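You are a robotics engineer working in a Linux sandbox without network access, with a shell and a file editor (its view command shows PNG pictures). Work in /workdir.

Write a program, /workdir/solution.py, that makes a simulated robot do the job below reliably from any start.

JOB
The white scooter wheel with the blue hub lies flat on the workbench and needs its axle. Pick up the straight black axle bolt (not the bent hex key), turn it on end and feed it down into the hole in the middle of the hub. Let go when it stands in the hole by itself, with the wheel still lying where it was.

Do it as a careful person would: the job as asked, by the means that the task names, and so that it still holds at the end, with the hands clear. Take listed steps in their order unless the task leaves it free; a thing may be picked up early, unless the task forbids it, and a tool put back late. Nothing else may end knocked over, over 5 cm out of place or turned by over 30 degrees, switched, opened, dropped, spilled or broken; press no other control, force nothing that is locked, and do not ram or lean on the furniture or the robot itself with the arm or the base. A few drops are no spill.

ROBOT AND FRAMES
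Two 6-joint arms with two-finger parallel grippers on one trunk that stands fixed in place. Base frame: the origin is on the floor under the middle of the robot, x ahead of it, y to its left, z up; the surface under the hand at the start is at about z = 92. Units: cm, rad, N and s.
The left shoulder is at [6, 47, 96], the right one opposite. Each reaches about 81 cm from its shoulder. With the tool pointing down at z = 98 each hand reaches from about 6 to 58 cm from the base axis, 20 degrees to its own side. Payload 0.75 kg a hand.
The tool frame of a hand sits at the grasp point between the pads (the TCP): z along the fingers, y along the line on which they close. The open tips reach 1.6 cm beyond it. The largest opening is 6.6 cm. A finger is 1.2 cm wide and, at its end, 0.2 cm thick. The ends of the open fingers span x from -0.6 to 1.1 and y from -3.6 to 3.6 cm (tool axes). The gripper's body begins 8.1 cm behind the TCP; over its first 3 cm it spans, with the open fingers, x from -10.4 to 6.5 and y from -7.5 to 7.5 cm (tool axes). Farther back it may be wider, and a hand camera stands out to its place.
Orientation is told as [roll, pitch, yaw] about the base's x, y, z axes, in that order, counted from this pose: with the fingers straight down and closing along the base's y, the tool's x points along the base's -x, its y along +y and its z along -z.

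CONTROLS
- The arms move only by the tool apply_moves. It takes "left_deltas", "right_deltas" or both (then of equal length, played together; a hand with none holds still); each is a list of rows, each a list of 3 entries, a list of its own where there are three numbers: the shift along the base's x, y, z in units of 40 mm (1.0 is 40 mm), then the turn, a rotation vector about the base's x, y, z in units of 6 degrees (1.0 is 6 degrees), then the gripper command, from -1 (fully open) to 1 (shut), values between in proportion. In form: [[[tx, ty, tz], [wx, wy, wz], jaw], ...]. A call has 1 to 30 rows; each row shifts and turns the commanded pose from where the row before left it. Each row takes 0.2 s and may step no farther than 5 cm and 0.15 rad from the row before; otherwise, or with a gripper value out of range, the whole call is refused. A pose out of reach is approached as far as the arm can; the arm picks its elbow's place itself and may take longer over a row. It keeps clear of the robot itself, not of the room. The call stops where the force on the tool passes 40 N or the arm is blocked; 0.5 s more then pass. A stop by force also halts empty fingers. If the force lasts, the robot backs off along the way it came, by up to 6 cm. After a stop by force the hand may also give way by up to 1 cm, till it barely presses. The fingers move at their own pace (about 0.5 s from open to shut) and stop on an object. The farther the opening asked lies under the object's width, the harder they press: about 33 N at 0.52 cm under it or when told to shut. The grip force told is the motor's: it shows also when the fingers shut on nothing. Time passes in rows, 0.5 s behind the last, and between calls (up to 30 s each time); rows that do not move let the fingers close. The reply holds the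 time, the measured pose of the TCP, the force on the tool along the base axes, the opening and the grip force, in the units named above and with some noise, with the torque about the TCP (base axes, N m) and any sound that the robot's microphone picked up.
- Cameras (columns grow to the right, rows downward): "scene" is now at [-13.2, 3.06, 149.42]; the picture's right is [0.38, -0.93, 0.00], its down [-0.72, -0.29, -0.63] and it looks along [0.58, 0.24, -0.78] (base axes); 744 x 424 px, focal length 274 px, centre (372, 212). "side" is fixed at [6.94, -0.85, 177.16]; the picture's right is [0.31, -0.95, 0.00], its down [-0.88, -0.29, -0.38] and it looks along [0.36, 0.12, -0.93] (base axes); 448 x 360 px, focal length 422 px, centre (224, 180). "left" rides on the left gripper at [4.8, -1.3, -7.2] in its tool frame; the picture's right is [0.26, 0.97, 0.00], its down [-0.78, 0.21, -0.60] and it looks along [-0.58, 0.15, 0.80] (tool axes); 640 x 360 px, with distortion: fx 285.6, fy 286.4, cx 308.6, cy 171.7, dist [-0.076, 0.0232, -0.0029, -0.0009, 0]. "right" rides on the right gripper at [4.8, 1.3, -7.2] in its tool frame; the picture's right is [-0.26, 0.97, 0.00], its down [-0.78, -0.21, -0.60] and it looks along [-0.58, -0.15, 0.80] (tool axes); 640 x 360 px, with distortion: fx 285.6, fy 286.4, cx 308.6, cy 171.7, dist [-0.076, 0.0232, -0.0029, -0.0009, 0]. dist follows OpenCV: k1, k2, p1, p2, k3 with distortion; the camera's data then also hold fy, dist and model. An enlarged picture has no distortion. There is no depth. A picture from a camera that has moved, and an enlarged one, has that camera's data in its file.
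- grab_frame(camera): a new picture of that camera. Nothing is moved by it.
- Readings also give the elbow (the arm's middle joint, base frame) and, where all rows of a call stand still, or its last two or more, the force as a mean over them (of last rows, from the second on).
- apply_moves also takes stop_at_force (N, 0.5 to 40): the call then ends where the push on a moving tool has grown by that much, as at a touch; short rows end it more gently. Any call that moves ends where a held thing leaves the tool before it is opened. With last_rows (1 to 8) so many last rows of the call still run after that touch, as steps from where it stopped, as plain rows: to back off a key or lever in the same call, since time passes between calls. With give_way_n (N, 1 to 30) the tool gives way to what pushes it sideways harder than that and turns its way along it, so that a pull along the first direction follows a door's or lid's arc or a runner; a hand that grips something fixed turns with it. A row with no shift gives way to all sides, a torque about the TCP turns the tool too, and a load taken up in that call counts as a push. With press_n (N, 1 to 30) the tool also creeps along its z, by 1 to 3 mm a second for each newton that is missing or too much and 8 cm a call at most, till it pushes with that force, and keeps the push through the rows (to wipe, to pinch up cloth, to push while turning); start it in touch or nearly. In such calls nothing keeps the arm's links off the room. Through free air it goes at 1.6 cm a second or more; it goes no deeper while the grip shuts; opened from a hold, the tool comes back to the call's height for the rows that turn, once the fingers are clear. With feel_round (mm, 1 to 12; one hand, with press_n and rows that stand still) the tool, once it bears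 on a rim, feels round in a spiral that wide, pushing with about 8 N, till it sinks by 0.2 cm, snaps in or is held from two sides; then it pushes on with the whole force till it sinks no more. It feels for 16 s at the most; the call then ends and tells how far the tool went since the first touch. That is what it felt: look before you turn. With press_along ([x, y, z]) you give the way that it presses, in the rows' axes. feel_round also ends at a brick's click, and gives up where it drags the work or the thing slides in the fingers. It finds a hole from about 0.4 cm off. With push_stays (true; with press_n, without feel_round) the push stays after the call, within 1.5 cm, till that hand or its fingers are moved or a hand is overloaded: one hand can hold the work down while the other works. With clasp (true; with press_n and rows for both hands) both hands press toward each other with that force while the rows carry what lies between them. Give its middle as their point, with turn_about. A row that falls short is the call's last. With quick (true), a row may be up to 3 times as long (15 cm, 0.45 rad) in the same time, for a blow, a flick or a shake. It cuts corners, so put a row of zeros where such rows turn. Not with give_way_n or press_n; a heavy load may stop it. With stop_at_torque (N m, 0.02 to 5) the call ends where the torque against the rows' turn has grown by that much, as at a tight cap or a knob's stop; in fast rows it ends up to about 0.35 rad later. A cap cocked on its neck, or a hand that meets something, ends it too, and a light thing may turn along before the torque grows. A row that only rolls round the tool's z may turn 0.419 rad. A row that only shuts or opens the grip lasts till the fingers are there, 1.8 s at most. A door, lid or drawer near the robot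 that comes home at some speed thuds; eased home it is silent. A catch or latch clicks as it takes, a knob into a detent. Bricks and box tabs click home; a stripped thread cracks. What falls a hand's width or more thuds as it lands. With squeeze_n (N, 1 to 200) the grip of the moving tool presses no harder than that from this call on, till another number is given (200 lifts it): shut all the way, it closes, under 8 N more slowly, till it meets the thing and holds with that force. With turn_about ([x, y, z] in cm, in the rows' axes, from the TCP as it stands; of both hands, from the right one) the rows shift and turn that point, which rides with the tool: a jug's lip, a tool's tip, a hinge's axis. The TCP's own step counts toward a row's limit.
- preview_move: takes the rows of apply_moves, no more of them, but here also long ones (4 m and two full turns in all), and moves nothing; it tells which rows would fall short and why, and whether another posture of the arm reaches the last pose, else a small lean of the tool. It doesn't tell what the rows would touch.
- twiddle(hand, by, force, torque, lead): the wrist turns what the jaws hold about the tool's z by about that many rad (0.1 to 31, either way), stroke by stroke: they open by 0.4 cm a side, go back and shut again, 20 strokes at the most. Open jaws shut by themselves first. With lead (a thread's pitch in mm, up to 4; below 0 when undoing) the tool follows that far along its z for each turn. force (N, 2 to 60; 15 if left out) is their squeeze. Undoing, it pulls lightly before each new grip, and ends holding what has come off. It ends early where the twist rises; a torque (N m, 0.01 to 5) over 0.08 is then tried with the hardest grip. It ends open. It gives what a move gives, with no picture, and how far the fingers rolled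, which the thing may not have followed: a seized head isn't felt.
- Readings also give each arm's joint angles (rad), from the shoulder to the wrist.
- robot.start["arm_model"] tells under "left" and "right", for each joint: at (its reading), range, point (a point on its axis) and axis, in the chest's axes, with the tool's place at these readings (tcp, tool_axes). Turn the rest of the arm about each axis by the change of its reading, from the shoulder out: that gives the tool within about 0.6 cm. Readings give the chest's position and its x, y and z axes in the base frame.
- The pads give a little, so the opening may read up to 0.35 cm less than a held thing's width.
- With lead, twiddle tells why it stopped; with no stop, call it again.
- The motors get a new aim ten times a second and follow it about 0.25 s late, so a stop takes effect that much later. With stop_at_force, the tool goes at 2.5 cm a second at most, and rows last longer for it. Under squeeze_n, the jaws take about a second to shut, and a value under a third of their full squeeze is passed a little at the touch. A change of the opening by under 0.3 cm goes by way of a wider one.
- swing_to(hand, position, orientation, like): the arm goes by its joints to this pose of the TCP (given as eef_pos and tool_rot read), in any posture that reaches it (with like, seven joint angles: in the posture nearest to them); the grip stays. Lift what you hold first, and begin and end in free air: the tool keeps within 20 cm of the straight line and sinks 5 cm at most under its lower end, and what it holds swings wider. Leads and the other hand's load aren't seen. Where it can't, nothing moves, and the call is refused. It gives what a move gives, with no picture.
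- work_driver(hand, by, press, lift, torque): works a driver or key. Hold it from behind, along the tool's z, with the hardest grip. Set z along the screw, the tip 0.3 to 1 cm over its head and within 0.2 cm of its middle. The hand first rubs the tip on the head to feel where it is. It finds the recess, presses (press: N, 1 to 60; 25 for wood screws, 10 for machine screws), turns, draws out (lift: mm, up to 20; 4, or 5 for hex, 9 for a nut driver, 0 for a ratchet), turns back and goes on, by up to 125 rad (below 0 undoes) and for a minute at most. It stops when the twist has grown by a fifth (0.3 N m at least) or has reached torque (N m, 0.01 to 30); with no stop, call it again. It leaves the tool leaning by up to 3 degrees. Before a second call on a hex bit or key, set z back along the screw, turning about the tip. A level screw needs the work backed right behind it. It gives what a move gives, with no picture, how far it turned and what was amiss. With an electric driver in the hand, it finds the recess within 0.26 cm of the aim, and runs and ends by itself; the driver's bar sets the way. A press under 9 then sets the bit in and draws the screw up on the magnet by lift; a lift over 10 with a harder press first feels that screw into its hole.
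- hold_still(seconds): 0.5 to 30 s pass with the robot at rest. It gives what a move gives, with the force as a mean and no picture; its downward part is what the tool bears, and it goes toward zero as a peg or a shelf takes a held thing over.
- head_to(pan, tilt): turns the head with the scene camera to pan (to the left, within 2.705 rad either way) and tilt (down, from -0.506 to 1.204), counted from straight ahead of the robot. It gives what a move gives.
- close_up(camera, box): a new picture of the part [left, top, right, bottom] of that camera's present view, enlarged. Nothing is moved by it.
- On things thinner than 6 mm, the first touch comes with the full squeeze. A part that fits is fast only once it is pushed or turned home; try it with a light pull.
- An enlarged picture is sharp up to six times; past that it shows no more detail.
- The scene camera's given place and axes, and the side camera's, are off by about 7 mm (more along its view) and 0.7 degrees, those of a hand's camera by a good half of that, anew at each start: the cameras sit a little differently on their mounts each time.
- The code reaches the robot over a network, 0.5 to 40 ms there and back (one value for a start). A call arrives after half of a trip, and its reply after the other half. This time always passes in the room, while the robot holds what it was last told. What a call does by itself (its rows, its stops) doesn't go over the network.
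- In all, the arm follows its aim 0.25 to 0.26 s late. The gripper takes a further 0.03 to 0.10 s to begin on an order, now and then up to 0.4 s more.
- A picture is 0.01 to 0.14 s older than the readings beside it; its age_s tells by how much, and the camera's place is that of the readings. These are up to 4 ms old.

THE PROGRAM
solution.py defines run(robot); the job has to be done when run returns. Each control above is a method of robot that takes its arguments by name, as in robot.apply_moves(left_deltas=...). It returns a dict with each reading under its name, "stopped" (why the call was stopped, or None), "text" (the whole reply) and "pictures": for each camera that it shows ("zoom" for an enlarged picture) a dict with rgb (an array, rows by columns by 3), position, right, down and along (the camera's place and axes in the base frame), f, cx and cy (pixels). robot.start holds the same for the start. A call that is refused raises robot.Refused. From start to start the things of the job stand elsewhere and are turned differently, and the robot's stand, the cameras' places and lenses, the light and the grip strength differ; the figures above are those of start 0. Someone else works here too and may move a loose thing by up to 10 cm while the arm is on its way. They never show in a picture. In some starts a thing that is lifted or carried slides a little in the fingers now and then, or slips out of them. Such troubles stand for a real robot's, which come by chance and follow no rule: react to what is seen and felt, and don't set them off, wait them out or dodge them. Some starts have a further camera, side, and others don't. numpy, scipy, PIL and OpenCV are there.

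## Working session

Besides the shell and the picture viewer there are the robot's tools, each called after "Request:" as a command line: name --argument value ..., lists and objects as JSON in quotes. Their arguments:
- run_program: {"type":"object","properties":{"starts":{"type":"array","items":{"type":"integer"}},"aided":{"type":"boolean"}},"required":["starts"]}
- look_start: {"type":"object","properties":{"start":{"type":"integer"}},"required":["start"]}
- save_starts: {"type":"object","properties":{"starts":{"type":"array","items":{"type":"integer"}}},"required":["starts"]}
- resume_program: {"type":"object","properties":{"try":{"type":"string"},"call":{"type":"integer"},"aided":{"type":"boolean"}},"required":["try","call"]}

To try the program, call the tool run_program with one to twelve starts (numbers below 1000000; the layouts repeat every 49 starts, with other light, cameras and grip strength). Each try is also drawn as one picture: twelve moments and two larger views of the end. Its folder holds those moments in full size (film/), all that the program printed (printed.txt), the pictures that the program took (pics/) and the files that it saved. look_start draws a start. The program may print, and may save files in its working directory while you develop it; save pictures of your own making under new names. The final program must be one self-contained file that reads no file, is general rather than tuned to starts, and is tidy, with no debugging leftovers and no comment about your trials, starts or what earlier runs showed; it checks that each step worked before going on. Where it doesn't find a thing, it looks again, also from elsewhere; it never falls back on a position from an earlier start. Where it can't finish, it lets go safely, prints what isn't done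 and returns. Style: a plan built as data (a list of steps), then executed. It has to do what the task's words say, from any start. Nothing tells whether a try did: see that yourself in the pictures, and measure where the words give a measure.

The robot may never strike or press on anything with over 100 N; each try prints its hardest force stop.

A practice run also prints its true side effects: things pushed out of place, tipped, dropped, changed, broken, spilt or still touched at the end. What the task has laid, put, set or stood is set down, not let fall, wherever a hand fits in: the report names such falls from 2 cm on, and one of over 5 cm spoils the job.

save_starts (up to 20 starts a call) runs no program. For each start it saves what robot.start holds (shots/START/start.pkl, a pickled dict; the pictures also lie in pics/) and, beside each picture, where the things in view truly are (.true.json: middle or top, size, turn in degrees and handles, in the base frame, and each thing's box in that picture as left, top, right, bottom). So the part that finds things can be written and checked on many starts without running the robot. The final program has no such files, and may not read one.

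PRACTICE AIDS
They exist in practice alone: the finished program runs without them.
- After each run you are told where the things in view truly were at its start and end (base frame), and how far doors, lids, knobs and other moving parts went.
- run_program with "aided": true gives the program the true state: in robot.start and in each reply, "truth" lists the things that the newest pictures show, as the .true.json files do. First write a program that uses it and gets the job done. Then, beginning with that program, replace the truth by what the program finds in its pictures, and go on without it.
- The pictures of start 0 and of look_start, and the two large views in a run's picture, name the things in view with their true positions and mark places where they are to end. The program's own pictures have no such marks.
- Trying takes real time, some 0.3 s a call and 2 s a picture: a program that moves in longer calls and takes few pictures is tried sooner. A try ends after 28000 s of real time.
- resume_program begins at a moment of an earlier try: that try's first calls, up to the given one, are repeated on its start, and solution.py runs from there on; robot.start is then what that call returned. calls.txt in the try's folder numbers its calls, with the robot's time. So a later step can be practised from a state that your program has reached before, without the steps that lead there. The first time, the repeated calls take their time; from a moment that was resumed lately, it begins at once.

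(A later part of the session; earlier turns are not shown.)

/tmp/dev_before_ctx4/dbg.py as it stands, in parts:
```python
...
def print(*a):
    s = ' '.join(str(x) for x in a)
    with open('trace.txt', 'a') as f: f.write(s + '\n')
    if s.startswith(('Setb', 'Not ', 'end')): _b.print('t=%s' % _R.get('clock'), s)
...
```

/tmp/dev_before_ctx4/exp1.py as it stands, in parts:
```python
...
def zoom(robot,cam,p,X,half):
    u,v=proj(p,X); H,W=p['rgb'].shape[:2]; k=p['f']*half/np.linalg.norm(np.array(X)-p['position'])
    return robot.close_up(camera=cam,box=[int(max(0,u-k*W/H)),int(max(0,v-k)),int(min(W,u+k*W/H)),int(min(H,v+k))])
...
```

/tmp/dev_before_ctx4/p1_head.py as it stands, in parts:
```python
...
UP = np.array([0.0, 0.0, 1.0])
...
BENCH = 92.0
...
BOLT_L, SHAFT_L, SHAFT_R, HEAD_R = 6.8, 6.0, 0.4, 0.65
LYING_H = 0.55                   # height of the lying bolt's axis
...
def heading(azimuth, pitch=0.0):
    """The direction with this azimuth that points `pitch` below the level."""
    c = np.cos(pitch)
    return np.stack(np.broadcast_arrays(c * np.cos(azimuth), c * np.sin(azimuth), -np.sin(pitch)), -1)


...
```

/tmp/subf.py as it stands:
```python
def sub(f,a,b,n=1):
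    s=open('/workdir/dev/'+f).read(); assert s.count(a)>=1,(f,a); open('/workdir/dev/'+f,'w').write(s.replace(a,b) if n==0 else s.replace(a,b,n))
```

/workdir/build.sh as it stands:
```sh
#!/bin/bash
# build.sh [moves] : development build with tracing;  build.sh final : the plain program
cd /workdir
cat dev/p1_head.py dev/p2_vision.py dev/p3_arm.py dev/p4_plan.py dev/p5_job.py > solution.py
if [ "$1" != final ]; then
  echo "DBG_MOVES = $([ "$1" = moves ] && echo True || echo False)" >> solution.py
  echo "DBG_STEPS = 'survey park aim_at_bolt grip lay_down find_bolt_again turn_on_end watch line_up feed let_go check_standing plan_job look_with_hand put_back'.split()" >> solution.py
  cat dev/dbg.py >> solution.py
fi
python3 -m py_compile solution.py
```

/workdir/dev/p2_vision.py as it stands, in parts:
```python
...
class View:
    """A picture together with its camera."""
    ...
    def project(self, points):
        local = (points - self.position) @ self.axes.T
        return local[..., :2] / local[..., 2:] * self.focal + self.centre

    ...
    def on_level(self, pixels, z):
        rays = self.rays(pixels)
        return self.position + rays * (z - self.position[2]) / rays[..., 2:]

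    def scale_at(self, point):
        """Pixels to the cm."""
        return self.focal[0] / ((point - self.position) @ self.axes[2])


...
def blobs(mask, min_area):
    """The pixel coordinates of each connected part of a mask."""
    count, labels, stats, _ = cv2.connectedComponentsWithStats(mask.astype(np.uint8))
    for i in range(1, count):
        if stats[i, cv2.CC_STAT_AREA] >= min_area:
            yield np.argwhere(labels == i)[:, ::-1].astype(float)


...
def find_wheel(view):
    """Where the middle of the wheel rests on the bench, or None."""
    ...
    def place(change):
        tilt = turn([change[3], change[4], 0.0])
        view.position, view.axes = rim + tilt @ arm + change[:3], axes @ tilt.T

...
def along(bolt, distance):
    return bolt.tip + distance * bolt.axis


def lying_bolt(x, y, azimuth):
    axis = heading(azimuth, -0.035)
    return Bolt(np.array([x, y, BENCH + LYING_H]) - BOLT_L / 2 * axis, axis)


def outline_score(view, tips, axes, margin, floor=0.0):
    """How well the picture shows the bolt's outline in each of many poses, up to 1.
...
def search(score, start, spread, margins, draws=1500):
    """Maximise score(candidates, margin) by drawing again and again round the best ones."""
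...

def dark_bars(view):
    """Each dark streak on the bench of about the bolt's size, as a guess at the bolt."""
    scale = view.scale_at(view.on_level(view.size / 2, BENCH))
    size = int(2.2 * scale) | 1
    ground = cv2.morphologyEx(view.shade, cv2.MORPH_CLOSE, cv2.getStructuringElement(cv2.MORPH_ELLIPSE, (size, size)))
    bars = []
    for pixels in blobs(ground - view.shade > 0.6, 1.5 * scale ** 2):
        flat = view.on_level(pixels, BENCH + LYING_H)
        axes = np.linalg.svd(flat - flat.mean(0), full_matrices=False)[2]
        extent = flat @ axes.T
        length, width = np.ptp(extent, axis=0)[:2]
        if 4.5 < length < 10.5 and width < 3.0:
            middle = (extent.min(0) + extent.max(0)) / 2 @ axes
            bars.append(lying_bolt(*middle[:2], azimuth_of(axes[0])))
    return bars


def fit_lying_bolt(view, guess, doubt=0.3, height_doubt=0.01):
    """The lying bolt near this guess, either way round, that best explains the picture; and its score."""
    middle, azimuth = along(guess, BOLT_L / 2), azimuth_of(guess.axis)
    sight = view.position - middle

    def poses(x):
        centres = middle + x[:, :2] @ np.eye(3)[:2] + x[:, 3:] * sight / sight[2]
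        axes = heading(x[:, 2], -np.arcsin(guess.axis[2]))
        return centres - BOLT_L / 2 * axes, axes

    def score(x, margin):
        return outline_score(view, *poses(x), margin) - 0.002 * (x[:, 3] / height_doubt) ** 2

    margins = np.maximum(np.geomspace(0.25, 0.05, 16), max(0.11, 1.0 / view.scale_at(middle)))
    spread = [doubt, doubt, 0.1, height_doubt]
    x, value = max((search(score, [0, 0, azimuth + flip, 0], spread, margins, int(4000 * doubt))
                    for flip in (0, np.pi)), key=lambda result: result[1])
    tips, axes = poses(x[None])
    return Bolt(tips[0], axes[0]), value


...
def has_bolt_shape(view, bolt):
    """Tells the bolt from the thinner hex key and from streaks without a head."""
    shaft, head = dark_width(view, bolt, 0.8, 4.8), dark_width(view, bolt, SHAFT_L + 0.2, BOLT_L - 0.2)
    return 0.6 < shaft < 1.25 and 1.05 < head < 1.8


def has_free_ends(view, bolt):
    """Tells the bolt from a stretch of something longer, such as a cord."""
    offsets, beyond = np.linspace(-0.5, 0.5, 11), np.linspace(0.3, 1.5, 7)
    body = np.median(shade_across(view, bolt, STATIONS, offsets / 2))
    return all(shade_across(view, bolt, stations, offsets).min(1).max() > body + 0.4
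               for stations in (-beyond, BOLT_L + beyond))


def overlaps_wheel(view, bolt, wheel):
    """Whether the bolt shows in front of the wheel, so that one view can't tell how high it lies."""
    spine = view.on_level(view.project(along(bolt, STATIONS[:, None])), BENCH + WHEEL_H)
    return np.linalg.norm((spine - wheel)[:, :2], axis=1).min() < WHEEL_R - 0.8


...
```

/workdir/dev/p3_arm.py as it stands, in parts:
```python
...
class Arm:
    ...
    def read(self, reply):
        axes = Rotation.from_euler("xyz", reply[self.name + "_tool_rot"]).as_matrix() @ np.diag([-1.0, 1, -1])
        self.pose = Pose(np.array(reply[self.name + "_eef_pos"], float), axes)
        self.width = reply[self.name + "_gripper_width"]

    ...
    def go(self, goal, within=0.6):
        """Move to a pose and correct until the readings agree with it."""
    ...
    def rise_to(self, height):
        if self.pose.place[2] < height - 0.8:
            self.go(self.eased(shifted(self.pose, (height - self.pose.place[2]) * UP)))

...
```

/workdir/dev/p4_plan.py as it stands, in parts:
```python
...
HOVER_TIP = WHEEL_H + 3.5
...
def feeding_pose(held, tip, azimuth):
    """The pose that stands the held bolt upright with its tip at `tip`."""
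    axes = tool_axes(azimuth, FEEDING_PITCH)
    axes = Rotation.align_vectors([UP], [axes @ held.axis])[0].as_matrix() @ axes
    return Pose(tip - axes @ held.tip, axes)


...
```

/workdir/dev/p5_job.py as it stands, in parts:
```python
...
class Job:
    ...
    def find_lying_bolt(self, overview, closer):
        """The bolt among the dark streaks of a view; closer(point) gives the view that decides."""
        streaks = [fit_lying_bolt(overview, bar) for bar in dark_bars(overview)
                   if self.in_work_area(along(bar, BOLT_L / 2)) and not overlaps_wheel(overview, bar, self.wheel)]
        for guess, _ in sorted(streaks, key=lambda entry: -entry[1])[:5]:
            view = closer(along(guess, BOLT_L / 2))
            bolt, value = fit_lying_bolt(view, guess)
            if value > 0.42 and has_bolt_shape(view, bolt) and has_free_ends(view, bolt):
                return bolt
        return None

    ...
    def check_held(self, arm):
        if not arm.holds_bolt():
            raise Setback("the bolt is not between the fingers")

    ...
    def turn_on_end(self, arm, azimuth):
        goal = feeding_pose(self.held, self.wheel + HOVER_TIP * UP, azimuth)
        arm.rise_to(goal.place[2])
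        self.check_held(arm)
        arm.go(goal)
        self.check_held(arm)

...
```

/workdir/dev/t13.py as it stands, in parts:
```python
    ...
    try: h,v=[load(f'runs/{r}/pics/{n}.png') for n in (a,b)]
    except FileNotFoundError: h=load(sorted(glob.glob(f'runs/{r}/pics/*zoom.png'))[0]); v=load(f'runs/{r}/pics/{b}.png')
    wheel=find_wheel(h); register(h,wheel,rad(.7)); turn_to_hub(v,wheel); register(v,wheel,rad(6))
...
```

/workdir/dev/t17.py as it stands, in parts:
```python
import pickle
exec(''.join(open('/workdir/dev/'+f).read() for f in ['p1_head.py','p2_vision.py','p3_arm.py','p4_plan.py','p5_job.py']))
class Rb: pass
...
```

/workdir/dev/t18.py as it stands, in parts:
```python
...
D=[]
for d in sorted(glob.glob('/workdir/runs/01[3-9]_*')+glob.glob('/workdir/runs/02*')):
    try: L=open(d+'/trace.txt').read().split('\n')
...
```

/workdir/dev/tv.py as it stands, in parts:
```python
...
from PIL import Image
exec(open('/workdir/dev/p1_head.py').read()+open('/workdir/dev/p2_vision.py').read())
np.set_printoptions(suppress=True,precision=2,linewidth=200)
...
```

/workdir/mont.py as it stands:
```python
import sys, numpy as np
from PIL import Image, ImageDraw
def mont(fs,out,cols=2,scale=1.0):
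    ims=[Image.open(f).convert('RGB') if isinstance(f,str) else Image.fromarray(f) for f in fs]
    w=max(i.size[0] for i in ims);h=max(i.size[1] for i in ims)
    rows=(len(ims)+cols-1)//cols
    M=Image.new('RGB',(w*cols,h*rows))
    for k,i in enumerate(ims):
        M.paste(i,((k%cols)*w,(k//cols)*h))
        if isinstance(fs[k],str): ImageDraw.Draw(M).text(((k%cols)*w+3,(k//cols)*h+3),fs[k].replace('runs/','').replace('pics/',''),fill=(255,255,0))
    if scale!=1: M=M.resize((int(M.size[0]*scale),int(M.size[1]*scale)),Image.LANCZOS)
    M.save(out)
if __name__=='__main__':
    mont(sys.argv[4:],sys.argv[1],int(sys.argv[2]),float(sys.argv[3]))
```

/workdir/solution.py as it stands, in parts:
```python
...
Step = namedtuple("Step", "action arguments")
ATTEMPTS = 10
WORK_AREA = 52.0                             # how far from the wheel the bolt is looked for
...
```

View /workdir/runs/023_start44/film.png

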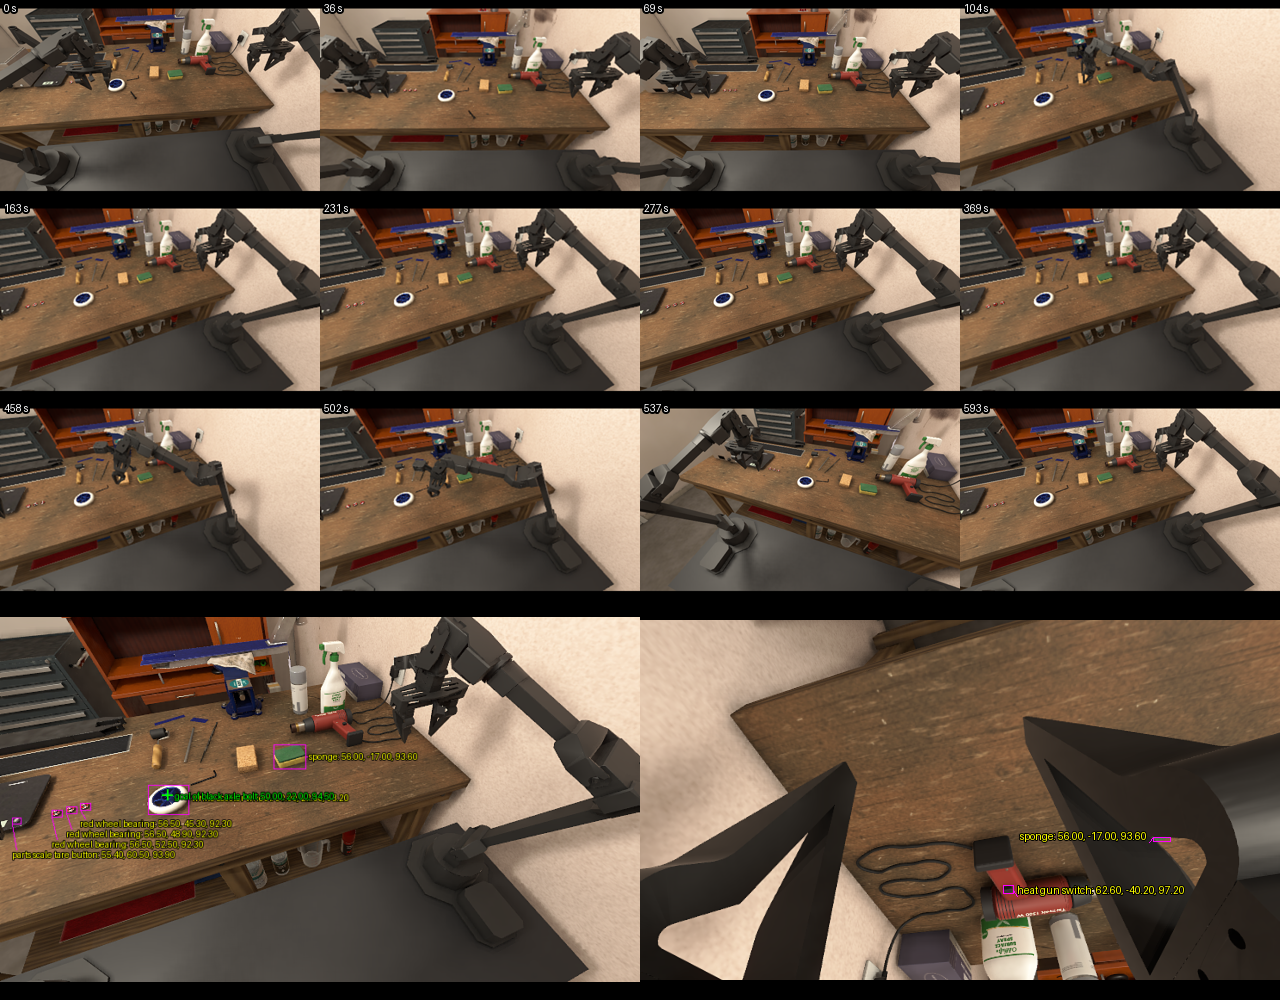

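```bash
cd /workdir && cp solution.py /tmp/final_v1.py && ./build.sh moves && sed -i 's/^ATTEMPTS = 10/ATTEMPTS = 3/' solution.py && sed -n 1,52p runs/023_start44/calls.txt | awk '{printf "%s:%s %s; ", $1,$2,substr($4,1,5)}'; python3 mont.py /tmp/m.png 2 0.9 runs/023_start45/pics/006_zoom.png runs/023_start45/pics/007_zoom.png runs/023_start45/pics/019_zoom.png runs/023_start45/pics/020_zoom.png
```

```text
1:2.3 apply; 2:3.6 apply; 3:4.7 head_; 4:4.7 grab_; 5:4.8 close; 6:6.8 close; 7:14.2 apply; 8:15.0 apply; 9:15.1 grab_; 10:16.9 apply; 11:16.9 grab_; 12:19.3 apply; 13:20.2 apply; 14:20.9 apply; 15:21.7 apply; 16:22.4 apply; 17:23.1 apply; 18:23.9 apply; 19:24.6 apply; 20:25.3 apply; 21:26.1 apply; 22:27.4 apply; 23:28.7 apply; 24:30.2 apply; 25:36.2 apply; 26:37.2 head_; 27:37.2 grab_; 28:37.3 close; 29:39.2 close; 30:46.5 apply; 31:47.2 apply; 32:47.2 grab_; 33:49.1 apply; 34:49.1 grab_; 35:51.3 apply; 36:52.3 apply; 37:53.0 apply; 38:53.7 apply; 39:54.5 apply; 40:55.2 apply; 41:55.9 apply; 42:56.7 apply; 43:57.4 apply; 44:58.7 apply; 45:60.0 apply; 46:61.0 apply; 47:62.3 apply; 48:68.1 apply; 49:69.1 head_; 50:69.1 grab_; 51:69.2 close; 52:70.5 close; 
```

Request:
run_program --starts '[44,45]' --aided true

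```text
start 44: the program ran to its end; ended at 115 s after 83 calls; force stops 0; side effects: none; picture: runs/024_start44/film.png
truly, at the start (base frame, cm): black axle bolt middle [40.9, 10.9, 92.6], turned 29.0 degrees; white scooter wheel middle [50.0, 22.0, 93.2], turned -90.0 degrees; 5 mm hex key middle [57.0, 12.0, 92.2], turned -80.0 degrees; heat gun switch middle [62.6, -40.2, 97.2], slid to -0.0 (shut 0.0, open 1.4); red wheel bearing middle [56.5, 45.3, 92.3], turned -90.0 degrees; heat gun cord middle [64.6, -57.2, 93.0]; heat gun middle [63.8, -33.5, 95.1], turned -90.0 degrees; sanding block middle [60.0, -3.0, 93.5], turned -5.0 degrees
truly, at the end (base frame, cm): black axle bolt middle [34.1, 17.0, 92.5], turned 27.0 degrees; white scooter wheel middle [50.0, 22.0, 93.2], turned -90.0 degrees; red wheel bearing middle [56.5, 45.3, 92.3], turned -90.0 degrees; red wheel bearing middle [56.5, 48.9, 92.3], turned -90.0 degrees; red wheel bearing middle [56.5, 52.5, 92.3], turned -90.0 degrees; heat gun switch middle [62.6, -40.2, 97.2], slid to -0.0 (shut 0.0, open 1.4); sponge middle [56.0, -17.0, 93.6]
truly, parts that move: heat gun switch slides from 0 (shut) to 14 (open) mm: -0 at the start, -0 to -0 on the way, -0 at the end
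t=28.7 Setback: the bolt is not between the fingers.
t=64.6 Setback: the bolt is not between the fingers.
t=105.5 Setback: the bolt is not between the fingers.
t=114.7 Not done: the bolt has not been stood in the hub.
t=114.7 end 83 114.7 (([34.1, 17.0, 92.5], 27.0, 90), [50.0, 22.0, 93.2])

start 45: the program ran to its end; ended at 170 s after 123 calls; force stops 0; side effects: none; picture: runs/024_start45/film.png
truly, at the start (base frame, cm): black axle bolt middle [55.5, 8.8, 92.6], turned 163.0 degrees; white scooter wheel middle [55.0, 17.0, 93.2], turned -90.0 degrees; sponge middle [61.0, -22.0, 93.6]; 5 mm hex key middle [62.0, 7.0, 92.2], turned -80.0 degrees; sanding block middle [65.0, -8.0, 93.5], turned -5.0 degrees; red wheel bearing middle [61.5, 40.3, 92.3], turned -90.0 degrees
truly, at the end (base frame, cm): black axle bolt middle [55.1, 17.0, 95.4], turned 78.0 degrees; white scooter wheel middle [55.0, 17.0, 93.2], turned -90.0 degrees; red wheel bearing middle [61.5, 40.3, 92.3], turned -90.0 degrees; red wheel bearing middle [61.5, 43.9, 92.3], turned -90.0 degrees; red wheel bearing middle [61.5, 47.5, 92.3], turned -90.0 degrees; parts scale tare button middle [60.4, 55.5, 93.9], slid to -0.0 (shut 0.0, open 0.2)
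truly, parts that move: parts scale tare button slides from 0 (shut) to 2 (open) mm: -0 at the start, -0 to -0 on the way, -0 at the end; roller drum turns from 0 (shut) to 360 (open) degrees: -0.2 at the start, -0.2 to -0.2 on the way, -0.2 at the end
t=169.7 end 123 169.7 (([55.1, 17.0, 95.4], 78.0, 88), [55.0, 17.0, 93.2])
```

View /tmp/m.png

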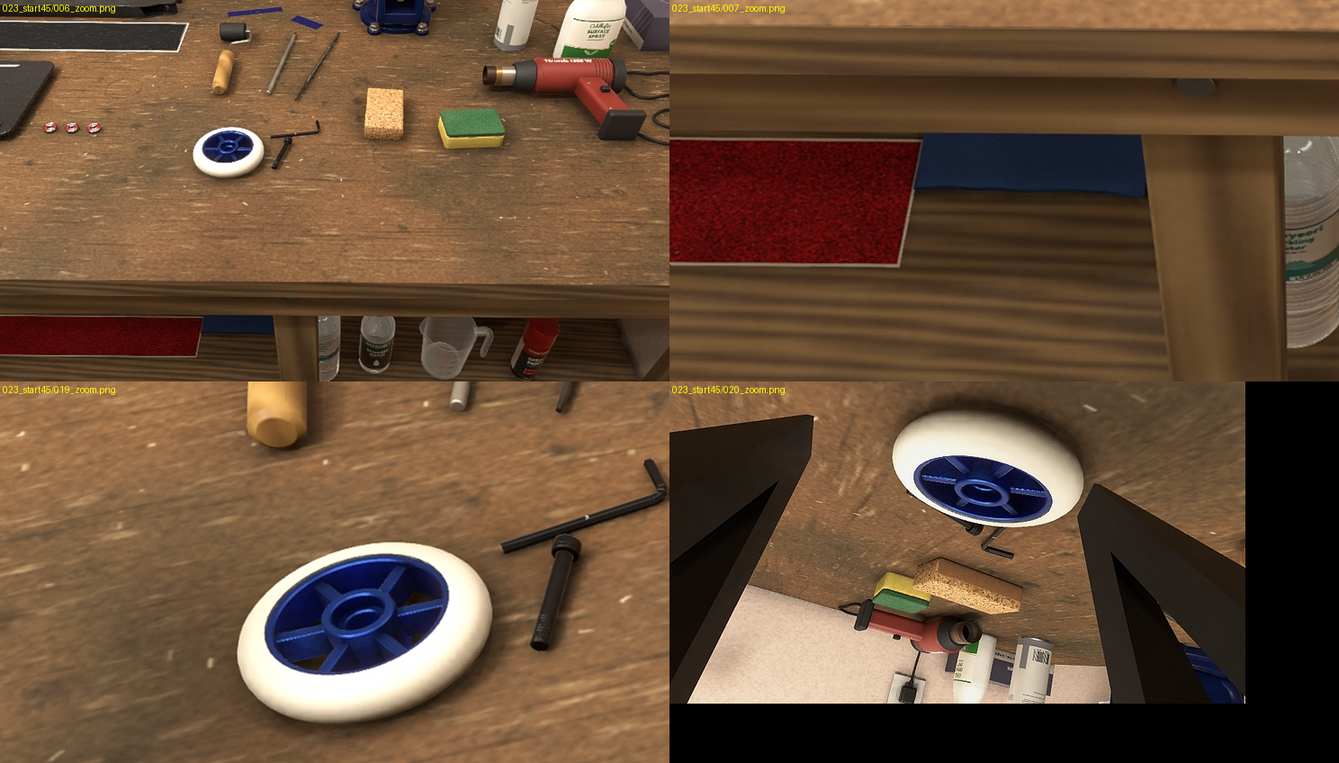

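```bash
cd /workdir && grep -v "dark_width\|  go " runs/024_start44/trace.txt | cut -c1-185 | grep -B9 -A1 "Setback\|grip " | head -120
```

```text
    5 fit_lying_bolt  -> B(mid [20.84 14.26 92.55] tip [20.91 10.86 92.43] az -88.9 lean 88.0) 0.59 | true (([40.9, 10.9, 92.6], 29.0, 1), [50.0, 22.0, 93.2])
    6 fit_lying_bolt  -> B(mid [40.58 10.87 92.55] tip [43.55 12.51 92.43] az 29.0 lean 88.0) 0.81 | true (([40.9, 10.9, 92.6], 29.0, 1), [50.0, 22.0, 93.2])
[6 t=4.7] plan_job 
[6 t=4.7] aim_at_bolt left G(0,116,0,0)
      . 7 left 27 P([ 40.16  11.3  100.23] [-150.5  115.1   -2.8]) aim- [ 0.39 -0.52  0.18] w 6.62 F [-12.0, 17.8, -5.3] 
      . 8 left 1 P([ 40.44  10.87 101.46] [-151.6  116.    -0.1]) aim- [-0.07  0.08  1.63] w 6.62 F [13.7, -20.2, 6.3] 
    9 fit_lying_bolt  -> B(mid [40.4  11.76 92.31] tip [43.41 13.33 92.19] az 27.6 lean 88.0) 0.57 | true (([40.9, 10.9, 92.6], 29.0, 1), [50.0, 22.0, 93.2])
      . 10 left 2 P([39.91 11.6  98.03] [-152.8  115.8   -0.3]) aim- [ 0.08 -0.03  1.36] w 6.62 F [12.8, -19.5, 3.4] 
    11 fit_lying_bolt  -> B(mid [40.38 12.14 92.14] tip [43.43 13.64 92.02] az 26.2 lean 88.0) 0.63 | true (([40.6, 11.3, 92.5], 28.0, 30), [50.0, 22.0, 93.2])
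[11 t=17.5] grip left G(0,116,0,0)
      . 12 left 3 P([39.9  11.65 98.01] [-152.8  116.     0.3]) aim- [ 0.09 -0.08  1.38] w 2.8 F [11.4, -19.3, 1.7] 
--
      . 15 left 1 P([38.79 11.41 93.84] [-153.8  115.9   -0.5]) aim- [ 0.26  0.08 -0.29] w 2.8 F [-3.2, 2.2, 3.5] 
      . 16 left 1 P([38.86 11.35 93.43] [-153.8  116.     0.2]) aim- [ 0.01 -0.04 -0.16] w 2.8 F [3.3, -5.0, 5.8] 
      . 17 left 1 P([38.78 11.27 93.41] [-153.8  116.2    0.3]) aim- [-0.05  0.02 -0.34] w 2.8 F [0.1, 3.0, 2.6] 
      . 18 left 1 P([38.77 11.27 93.34] [-153.9  116.1    0.1]) aim- [-0.18  0.05 -0.51] w 2.79 F [-0.9, 0.8, 4.9] 
      . 19 left 1 P([38.77 11.28 93.33] [-154.1  116.3    0. ]) aim- [-0.23  0.1  -0.7 ] w 2.78 F [8.1, -13.6, 13.6] 
      . 20 left 1 P([38.76 11.3  93.33] [-154.2  116.4    0.5]) aim- [-0.27  0.13 -0.9 ] w 2.76 F [9.5, -16.1, 15.9] 
      . 21 left 1 P([38.73 11.36 93.31] [-154.1  116.4    0.3]) aim- [-0.44  0.41 -1.27] w 2.66 F [7.9, -9.9, 12.2] 
      . 22 left 1 P([38.71 11.34 93.32] [-154.1  116.4    0.3]) aim- [-0.12 -0.02 -0.49] w 2.72 F [-0.9, 4.8, 3.8] 
      . 23 left 3 P([38.55 11.48 93.29] [-153.9  116.1   -0.3]) aim- [ 0.04 -0.16 -0.46] w 0.0 F [2.1, -4.0, 9.7] ([37.4, 15.0, 92.5], 5.0, 30)
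Setback: the bolt is not between the fingers.
[23 t=28.7] park left
--
    29 fit_lying_bolt  -> B(mid [20.84 14.25 92.55] tip [20.91 10.85 92.43] az -88.9 lean 88.0) 0.59 | true (([37.4, 15.0, 92.5], 5.0, 30), [50.0, 22.0, 93.2])
    30 fit_lying_bolt  -> B(mid [37.04 14.96 92.55] tip [40.42 15.29 92.43] az 5.6 lean 88.0) 0.69 | true (([37.4, 15.0, 92.5], 5.0, 30), [50.0, 22.0, 93.2])
[30 t=38.7] plan_job 
[30 t=38.7] aim_at_bolt left G(0,116,0,0)
      . 32 left 31 P([ 36.3   15.58 100.52] [-174.   114.7   -1.9]) aim- [ 0.39 -0.71  0.1 ] w 6.61 F [-7.1, 10.4, -2.0] 
      . 33 left 1 P([ 36.82  15.07 101.62] [-174.9  115.9   -0.1]) aim- [ 0.36 -0.23  1.65] w 6.61 F [-0.9, -1.0, -7.3] 
    34 fit_lying_bolt  -> B(mid [37.01 15.92 92.15] tip [40.4  16.21 92.03] az 5.0 lean 88.0) 0.57 | true (([37.4, 15.0, 92.5], 5.0, 30), [50.0, 22.0, 93.2])
      . 35 left 2 P([36.43 15.85 97.74] [-175.4  116.     0.4]) aim- [ 0.4  -0.09 -0.51] w 6.61 F [0.8, -3.2, 7.2] 
    36 fit_lying_bolt  -> B(mid [37.23 15.96 92.11] tip [40.61 16.27 91.99] az 5.2 lean 88.0) 0.62 | true (([37.4, 15.0, 92.5], 5.0, 30), [50.0, 22.0, 93.2])
[36 t=52.5] grip left G(0,116,0,0)
      . 37 left 3 P([36.49 15.96 97.59] [-175.4  116.2    0.2]) aim- [ 0.34 -0.2  -0.36] w 2.78 F [1.1, -0.5, 5.7] 
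--
      . 41 left 1 P([35.36 15.79 93.8 ] [-174.9  115.9   -0.1]) aim- [ 0.17 -0.23 -0.37] w 2.78 F [1.2, -1.5, 6.4] 
      . 42 left 1 P([35.38 15.69 93.57] [-175.5  116.1    0.3]) aim- [ 0.17 -0.12 -0.34] w 2.78 F [0.9, -3.1, 6.5] 
      . 43 left 1 P([35.31 15.88 93.3 ] [-174.5  115.9   -0.2]) aim- [ 0.2  -0.05 -0.3 ] w 2.78 F [0.8, 1.1, 4.0] 
      . 44 left 1 P([35.33 15.85 93.28] [-174.5  116.1   -0.1]) aim- [ 0.29 -0.26 -0.46] w 2.84 F [0.9, -4.7, 11.7] 
      . 45 left 1 P([35.34 15.85 93.31] [-174.9  116.2    0.1]) aim- [ 0.36 -0.25 -0.72] w 2.89 F [-2.5, -5.3, 17.5] 
      . 46 left 1 P([35.34 15.87 93.32] [-174.9  116.     0.3]) aim- [ 0.36 -0.25 -1.02] w 2.87 F [-2.0, -6.5, 17.9] 
      . 47 left 1 P([35.31 15.92 93.31] [-175.  116.    0.]) aim- [ 0.2  -0.09 -0.31] w 2.75 F [-0.7, 1.0, 2.5] 
      . 48 left 3 P([35.33 16.03 93.27] [-174.7  115.9   -0.2]) aim- [ 0.18 -0.2  -0.27] w 0.64 F [-0.6, 1.1, 3.7] ([37.4, 15.3, 92.5], 5.0, 30)
      . 49 left 3 P([35.58 15.99 99.17] [-173.9  116.1   -0.2]) aim- [ 0.08 -0.2   1.54] w 0.02 F [0.0, -1.0, -9.4] ([36.8, 15.3, 92.6], 1.0, 30)
Setback: the bolt is not between the fingers.
[49 t=64.6] park left
--
    56 fit_lying_bolt  -> B(mid [20.84 14.25 92.55] tip [20.91 10.85 92.43] az -88.9 lean 88.0) 0.59 | true (([36.8, 15.3, 92.5], 1.0, 30), [50.0, 22.0, 93.2])
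    57 fit_lying_bolt  -> B(mid [36.43 15.33 92.55] tip [39.82 15.42 92.43] az 1.5 lean 88.0) 0.66 | true (([36.8, 15.3, 92.5], 1.0, 30), [50.0, 22.0, 93.2])
[57 t=76.0] plan_job 
[57 t=76.0] aim_at_bolt left G(0,116,0,0)
      . 59 left 32 P([ 35.68  15.53 100.79] [-178.2  114.6   -1.9]) aim- [ 0.44 -0.72 -0.13] w 6.61 F [-8.1, 13.1, -4.2] 
      . 60 left 1 P([ 36.1   15.43 101.71] [-178.8  116.1    0. ]) aim- [0.36 0.04 0.82] w 6.61 F [8.6, -16.3, 3.4] 
    61 fit_lying_bolt  -> B(mid [36.49 16.31 92.24] tip [39.89 16.35 92.12] az 0.8 lean 88.0) 0.57 | true (([36.8, 15.3, 92.5], 1.0, 30), [50.0, 22.0, 93.2])
      . 62 left 2 P([36.12 16.4  97.53] [-179.   115.6    0.3]) aim- [ 0.34 -0.18 -0.53] w 6.61 F [0.7, -2.7, 7.9] 
    63 fit_lying_bolt  -> B(mid [36.71 16.33 92.13] tip [40.1  16.4  92.01] az 1.3 lean 88.0) 0.63 | true (([36.8, 15.3, 92.5], 1.0, 30), [50.0, 22.0, 93.2])
[63 t=89.9] grip left G(0,116,0,0)
      . 64 left 3 P([36.09 16.48 97.26] [-179.   115.6    0.1]) aim- [ 0.37 -0.26 -0.26] w 2.8 F [-4.0, 4.8, 1.1] 
--
      . 73 left 1 P([34.87 16.17 93.29] [-179.1  116.4    0.2]) aim- [ 0.23  0.14 -0.94] w 2.84 F [-0.4, -9.2, 16.6] 
      . 74 left 1 P([34.87 16.2  93.3 ] [-179.1  116.3    0.2]) aim- [ 0.21  0.45 -1.21] w 2.79 F [-1.2, -7.7, 16.1] 
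      . 75 left 1 P([34.88 16.22 93.3 ] [-178.9  116.4    0.3]) aim- [ 0.18  0.52 -1.4 ] w 2.73 F [0.3, -7.1, 16.8] 
      . 76 left 1 P([34.86 16.23 93.29] [-178.9  116.3    0.2]) aim- [ 0.15  0.64 -1.65] w 2.71 F [0.2, -8.9, 17.3] 
      . 77 left 1 P([34.87 16.2  93.31] [-179.2  116.4    0.4]) aim- [ 0.23  0.11 -0.96] w 2.85 F [-0.5, -8.4, 17.1] 
      . 78 left 3 P([34.96 16.55 93.26] [-178.9  116.3    0. ]) aim- [ 0.14 -0.24 -0.91] w 0.64 F [-2.1, 3.0, 11.4] ([36.9, 15.6, 92.6], 1.0, 35)
      . 79 left 3 P([35.03 16.36 98.6 ] [-178.7  116.2    0.3]) aim- [ 0.39 -0.34  1.48] w 0.63 F [0.4, 1.6, -9.9] ([37.1, 15.5, 97.9], 1.0, 35)
[79 t=104.5] turn_on_end left -1.14
      . 80 left 2 P([ 35.11  16.25 103.06] [-178.3  116.6    0.3]) aim- [ 0.28 -0.07  1.62] w 0.01 F [-0.1, 0.6, -8.8] ([33.1, 16.5, 94.0], -5.0, 20)
Setback: the bolt is not between the fingers.
[80 t=105.5] park left
```

```bash
cd /workdir && cat > /tmp/t25.py <<'E'
import glob,re,numpy as np
np.set_printoptions(suppress=True,precision=1,linewidth=200)
n=0
for d in sorted(glob.glob('runs/009*')+glob.glob('runs/01*')+glob.glob('runs/02*')):
    try: L=open(d+'/trace.txt').read().split('\n')
    except: continue
    n+=1; prev=None; step=''
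    for i,l in enumerate(L):
        m=re.match(r'\[(\w+) t=(\S+)\] (\w+)',l)
        if m: step=m[3]
        m=re.search(r'\. (\d+) (\w+) (\d+) P\(\[(.*?)\] \[(.*?)\]\).* w (\S+) F',l)
        if m:
            p=np.array(m[4].split(),float); w=float(m[6])
            t=re.search(r'\(\[(.*?)\], (\S+), (\S+)\)',l); tb=np.array(t[1].split(','),float) if t else None
            if prev is not None and prev[0]==m[2] and .42<prev[2]<1.2 and w<.3:
                nxt=next((re.search(r'true \(\(\[(.*?)\], (\S+), .*\), \[(.*?)\]',x) for x in L[i:] if 'fit_lying' in x and 'true ((' in x),None)
                e=np.array(nxt[1].split(','),float) if nxt else None
                print(d[5:],step,'z %.1f->%.1f'%(prev[1][2]-92,p[2]-92),'from',prev[3],'rest',e,'moved',None if e is None or prev[3] is None else (e-prev[3])[:2], 'az',m[5].split()[:2])
            prev=(m[2],p,w,tb)
print(n)
E
python3 /tmp/t25.py; python3 mont.py /tmp/m.png 2 0.9 runs/023_start44/pics/033_zoom.png runs/023_start44/pics/040_left.png
```

```text
Traceback (most recent call last):
  File "/tmp/t25.py", line 14, in <module>
    t=re.search(r'\(\[(.*?)\], (\S+), (\S+)\)',l); tb=np.array(t[1].split(','),float) if t else None
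                                                      ~~~~~~~~^^^^^^^^^^^^^^^^^^^^^^^
ValueError: could not convert string to float: '47.95 -9.21 94.08] [89.5 64.7  0.1]) aim- [ 0.12  0.24 -0.49] w 0.59 F [0.5'
```

View /tmp/m.png

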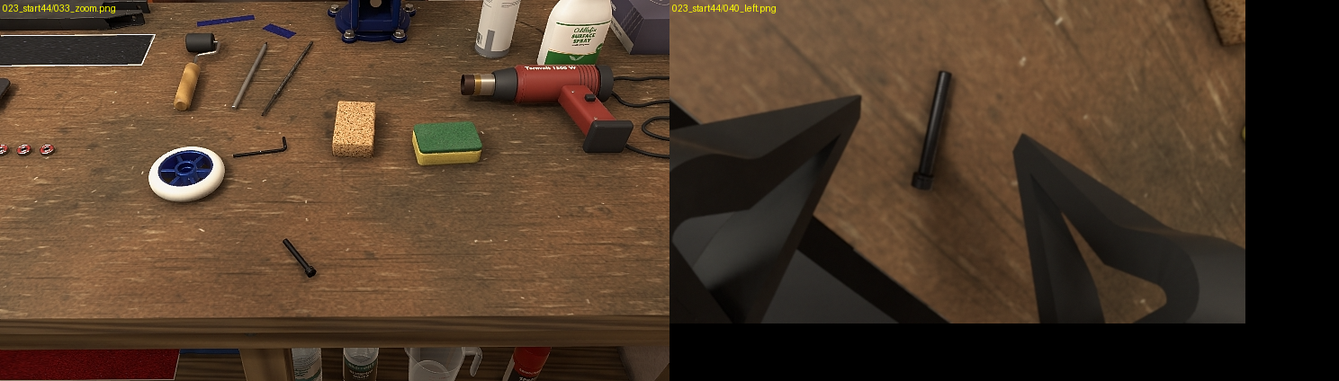

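```bash
cd /workdir && sed -i "s/t=re.search(r'\\\\(\\\\\[(.\*?)\\\\\], (\\\\S+), (\\\\S+)\\\\)',l)/t=re.search(r'\\\\] \\\\(\\\\[([-\\\\d., ]*)\\\\], (\\\\S+), (\\\\S+)\\\\)',l)/" /tmp/t25.py && grep -n "t=re" /tmp/t25.py && python3 /tmp/t25.py
```

```text
14:            t=re.search(r'\] \(\[([-\d., ]*)\], (\S+), (\S+)\)',l); tb=np.array(t[1].split(','),float) if t else None
010_start13 grip z 1.5->6.7 from [36.  -0.1 92.5] rest [39.7 -1.  92.4] moved [ 3.7 -0.9] az ['58.3', '115.7']
011_start23 grip z 1.3->7.1 from [35.5  2.4 92.6] rest [35.6  2.7 92.5] moved [0.1 0.3] az ['33.7', '115.6']
011_start23 grip z 1.3->6.6 from [35.6  2.8 92.5] rest [37.3  3.2 92.5] moved [1.7 0.4] az ['35.2', '115.8']
011_start29 grip z 1.8->6.6 from [43.1 14.6 92.5] rest [42.1 14.8 92.5] moved [-1.   0.2] az ['-60.1', '90.3']
013_start59 grip z 1.8->6.6 from [38.4 -6.2 92.5] rest [37.4 -6.7 92.5] moved [-1.  -0.5] az ['105.5', '115.4']
013_start59 turn_on_end z 6.7->10.9 from [38.4 -4.6 93.9] rest [38.5 -4.4 92.5] moved [0.1 0.2] az ['103.', '115.6']
013_start59 turn_on_end z 6.1->11.8 from [39.4 -6.4 96.7] rest [42.1 -4.4 92.5] moved [2.7 2. ] az ['103.', '116.']
015_start67 grip z 2.0->6.9 from [42.7 -1.9 92.6] rest [42.  -3.2 92.4] moved [-0.7 -1.3] az ['7.2', '65.5']
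015_start67 turn_on_end z 7.3->9.0 from [39.4 -3.4 97.6] rest [39.7 -3.7 92.5] moved [ 0.3 -0.3] az ['77.1', '116.']
017_start115 turn_on_end z 11.7->11.5 from [ 38.6   0.6 102.7] rest [19.  10.7  5.1] moved [-19.6  10.1] az ['-130.6', '76.1']
017_start52 turn_on_end z 11.5->11.7 from [ 45.3   2.2 102.8] rest [36.8 11.7 92.4] moved [-8.5  9.5] az ['-140.8', '85.4']
020_start125 grip z 1.5->6.9 from [36.7  9.9 92.5] rest [36.5 10.6 92.5] moved [-0.2  0.7] az ['176.4', '116.6']
020_start127 grip z 1.7->6.6 from [32.8  0.4 92.5] rest [32.7 -1.1 92.5] moved [-0.1 -1.5] az ['177.6', '115.6']
024_start44 grip z 1.3->7.2 from [37.4 15.3 92.5] rest [36.8 15.3 92.5] moved [-0.6  0. ] az ['-173.9', '116.1']
024_start44 turn_on_end z 6.6->11.1 from [37.1 15.5 97.9] rest None moved None az ['-178.3', '116.6']
102
```

```bash
cd /workdir && cp -r dev /tmp/dev_v1 && python3 - <<'E'
import sys; sys.path.insert(0,'/tmp')
from subf import sub
s=open('/workdir/dev/p2_vision.py').read()
a=s.index('def dark_bars('); b=s.index('def fit_lying_bolt(')
new='''def likely_bolts(view, points):
    """The lying bolts with their middle at one of these points that best fit the picture:
    up to two, since the bolt may touch another dark thing."""
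    azimuths = np.linspace(0, 2 * np.pi, 72, endpoint=False)
    middles, azimuths = np.repeat(points, len(azimuths), 0), np.tile(azimuths, len(points))
    axes = heading(azimuths)
    scores = outline_score(view, middles - BOLT_L / 2 * axes, axes, 0.25)
    for _ in range(2):
        best = scores.argmax()
        if scores[best] > 0.3:
            yield lying_bolt(*middles[best, :2], azimuths[best])
        scores[np.linalg.norm(middles - middles[best], axis=1) < 3.0] = 0


def dark_bars(view):
    """Guesses at the bolt in the dark streaks on the bench."""
    scale = view.scale_at(view.on_level(view.size / 2, BENCH))
    size = int(2.2 * scale) | 1
    ground = cv2.morphologyEx(view.shade, cv2.MORPH_CLOSE, cv2.getStructuringElement(cv2.MORPH_ELLIPSE, (size, size)))
    for pixels in blobs(ground - view.shade > 0.6, 1.5 * scale ** 2):
        flat = view.on_level(pixels, BENCH + LYING_H)
        if 4.5 < np.linalg.norm(np.ptp(flat, axis=0)) < 25:
            yield from likely_bolts(view, flat[::len(flat) // 200 + 1])


'''
open('/workdir/dev/p2_vision.py','w').write(s[:a]+new+s[b:])
sub('p5_job.py','''        goal = feeding_pose(self.held, self.wheel + HOVER_TIP * UP, azimuth)
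        arm.rise_to(goal.place[2])
        self.check_held(arm)
        arm.go(goal)
''','''        arm.go(feeding_pose(self.held, self.wheel + HOVER_TIP * UP, azimuth))
''')
E
cat > dev/t26.py <<'E'
# rank of the true bolt among the guesses of each saved first overview, old and new finder
import glob,re,json,pickle,time,sys,numpy as np
from PIL import Image
np.set_printoptions(suppress=True,precision=2,linewidth=200)
O={}; exec(''.join(open('/tmp/dev_v1/'+f).read() for f in ['p1_head.py','p2_vision.py']),O)
exec(''.join(open('/workdir/dev/'+f).read() for f in ['p1_head.py','p2_vision.py']))
def load(f):
    d=json.load(open(f.replace('.png','.json'))); d['rgb']=np.array(Image.open(f).convert('RGB')); return View(d)
ds=sorted(glob.glob('/workdir/runs/01[5-7]_*')+glob.glob('/workdir/runs/02*'))[int(sys.argv[1])::2]
R=[]
for d in ds:
    zs=sorted(glob.glob(d+'/pics/*zoom.png')); v=load(zs[0]); wheel=find_wheel(v)
    ok=lambda b: np.linalg.norm(along(b,3.4)-wheel)<52 and min(np.linalg.norm(along(b,3.4)-[6,s*47,96]) for s in(-1,1))<80.5 and not overlaps_wheel(v,b,wheel)
    t=time.time(); old=sorted([fit_lying_bolt(v,b) for b in O['dark_bars'](v) if ok(b)],key=lambda e:-e[1]); t0=time.time()-t
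    t=time.time(); new=sorted([fit_lying_bolt(v,b) for b in dark_bars(v) if ok(b)],key=lambda e:-e[1]); t1=time.time()-t
    true=None
    for z in zs[1:4]:
        c=load(z)
        for g,_ in old+new:
            if true is None and np.linalg.norm(c.project(along(g,3.4))-c.size/2)<60:
                b,val=fit_lying_bolt(c,g)
                if val>.42 and has_bolt_shape(c,b) and has_free_ends(c,b): true=along(b,3.4)
    if true is None: print(d[14:],'no close-up',[(along(g,3.4)[:2],round(x,2)) for g,x in new]); continue
    rk=lambda l: next((i for i,(g,_) in enumerate(l) if np.linalg.norm(along(g,3.4)-true)<.8),-1)
    R.append((rk(old),rk(new),len(old),len(new),t0,t1))
    if rk(new)!=0: print(d[14:],R[-1][:4],[(along(g,3.4)[:2],round(float(x),2)) for g,x in new][:4],flush=True)
R=np.array(R); print(len(R),R.mean(0),R.max(0),R.min(0))
E
(timeout 560 python3 dev/t26.py 0 > /tmp/a.txt 2>&1) & (timeout 560 python3 dev/t26.py 1 > /tmp/b.txt 2>&1); wait; cat /tmp/a.txt /tmp/b.txt
```

```text
Traceback (most recent call last):
  File "/workdir/dev/t26.py", line 14, in <module>
    t=time.time(); old=sorted([fit_lying_bolt(v,b) for b in O['dark_bars'](v) if ok(b)],key=lambda e:-e[1]); t0=time.time()-t
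                                                                                 ~~^^^
  File "/workdir/dev/t26.py", line 13, in <lambda>
    ok=lambda b: np.linalg.norm(along(b,3.4)-wheel)<52 and min(np.linalg.norm(along(b,3.4)-[6,s*47,96]) for s in(-1,1))<80.5 and not overlaps_wheel(v,b,wheel)
                                ~~~~~^^^^^^^
  File "<string>", line 218, in along
AttributeError: 'tuple' object has no attribute 'tip'
Traceback (most recent call last):
  File "/workdir/dev/t26.py", line 14, in <module>
    t=time.time(); old=sorted([fit_lying_bolt(v,b) for b in O['dark_bars'](v) if ok(b)],key=lambda e:-e[1]); t0=time.time()-t
                                                                                 ~~^^^
  File "/workdir/dev/t26.py", line 13, in <lambda>
    ok=lambda b: np.linalg.norm(along(b,3.4)-wheel)<52 and min(np.linalg.norm(along(b,3.4)-[6,s*47,96]) for s in(-1,1))<80.5 and not overlaps_wheel(v,b,wheel)
                                ~~~~~^^^^^^^
  File "<string>", line 218, in along
AttributeError: 'tuple' object has no attribute 'tip'
```

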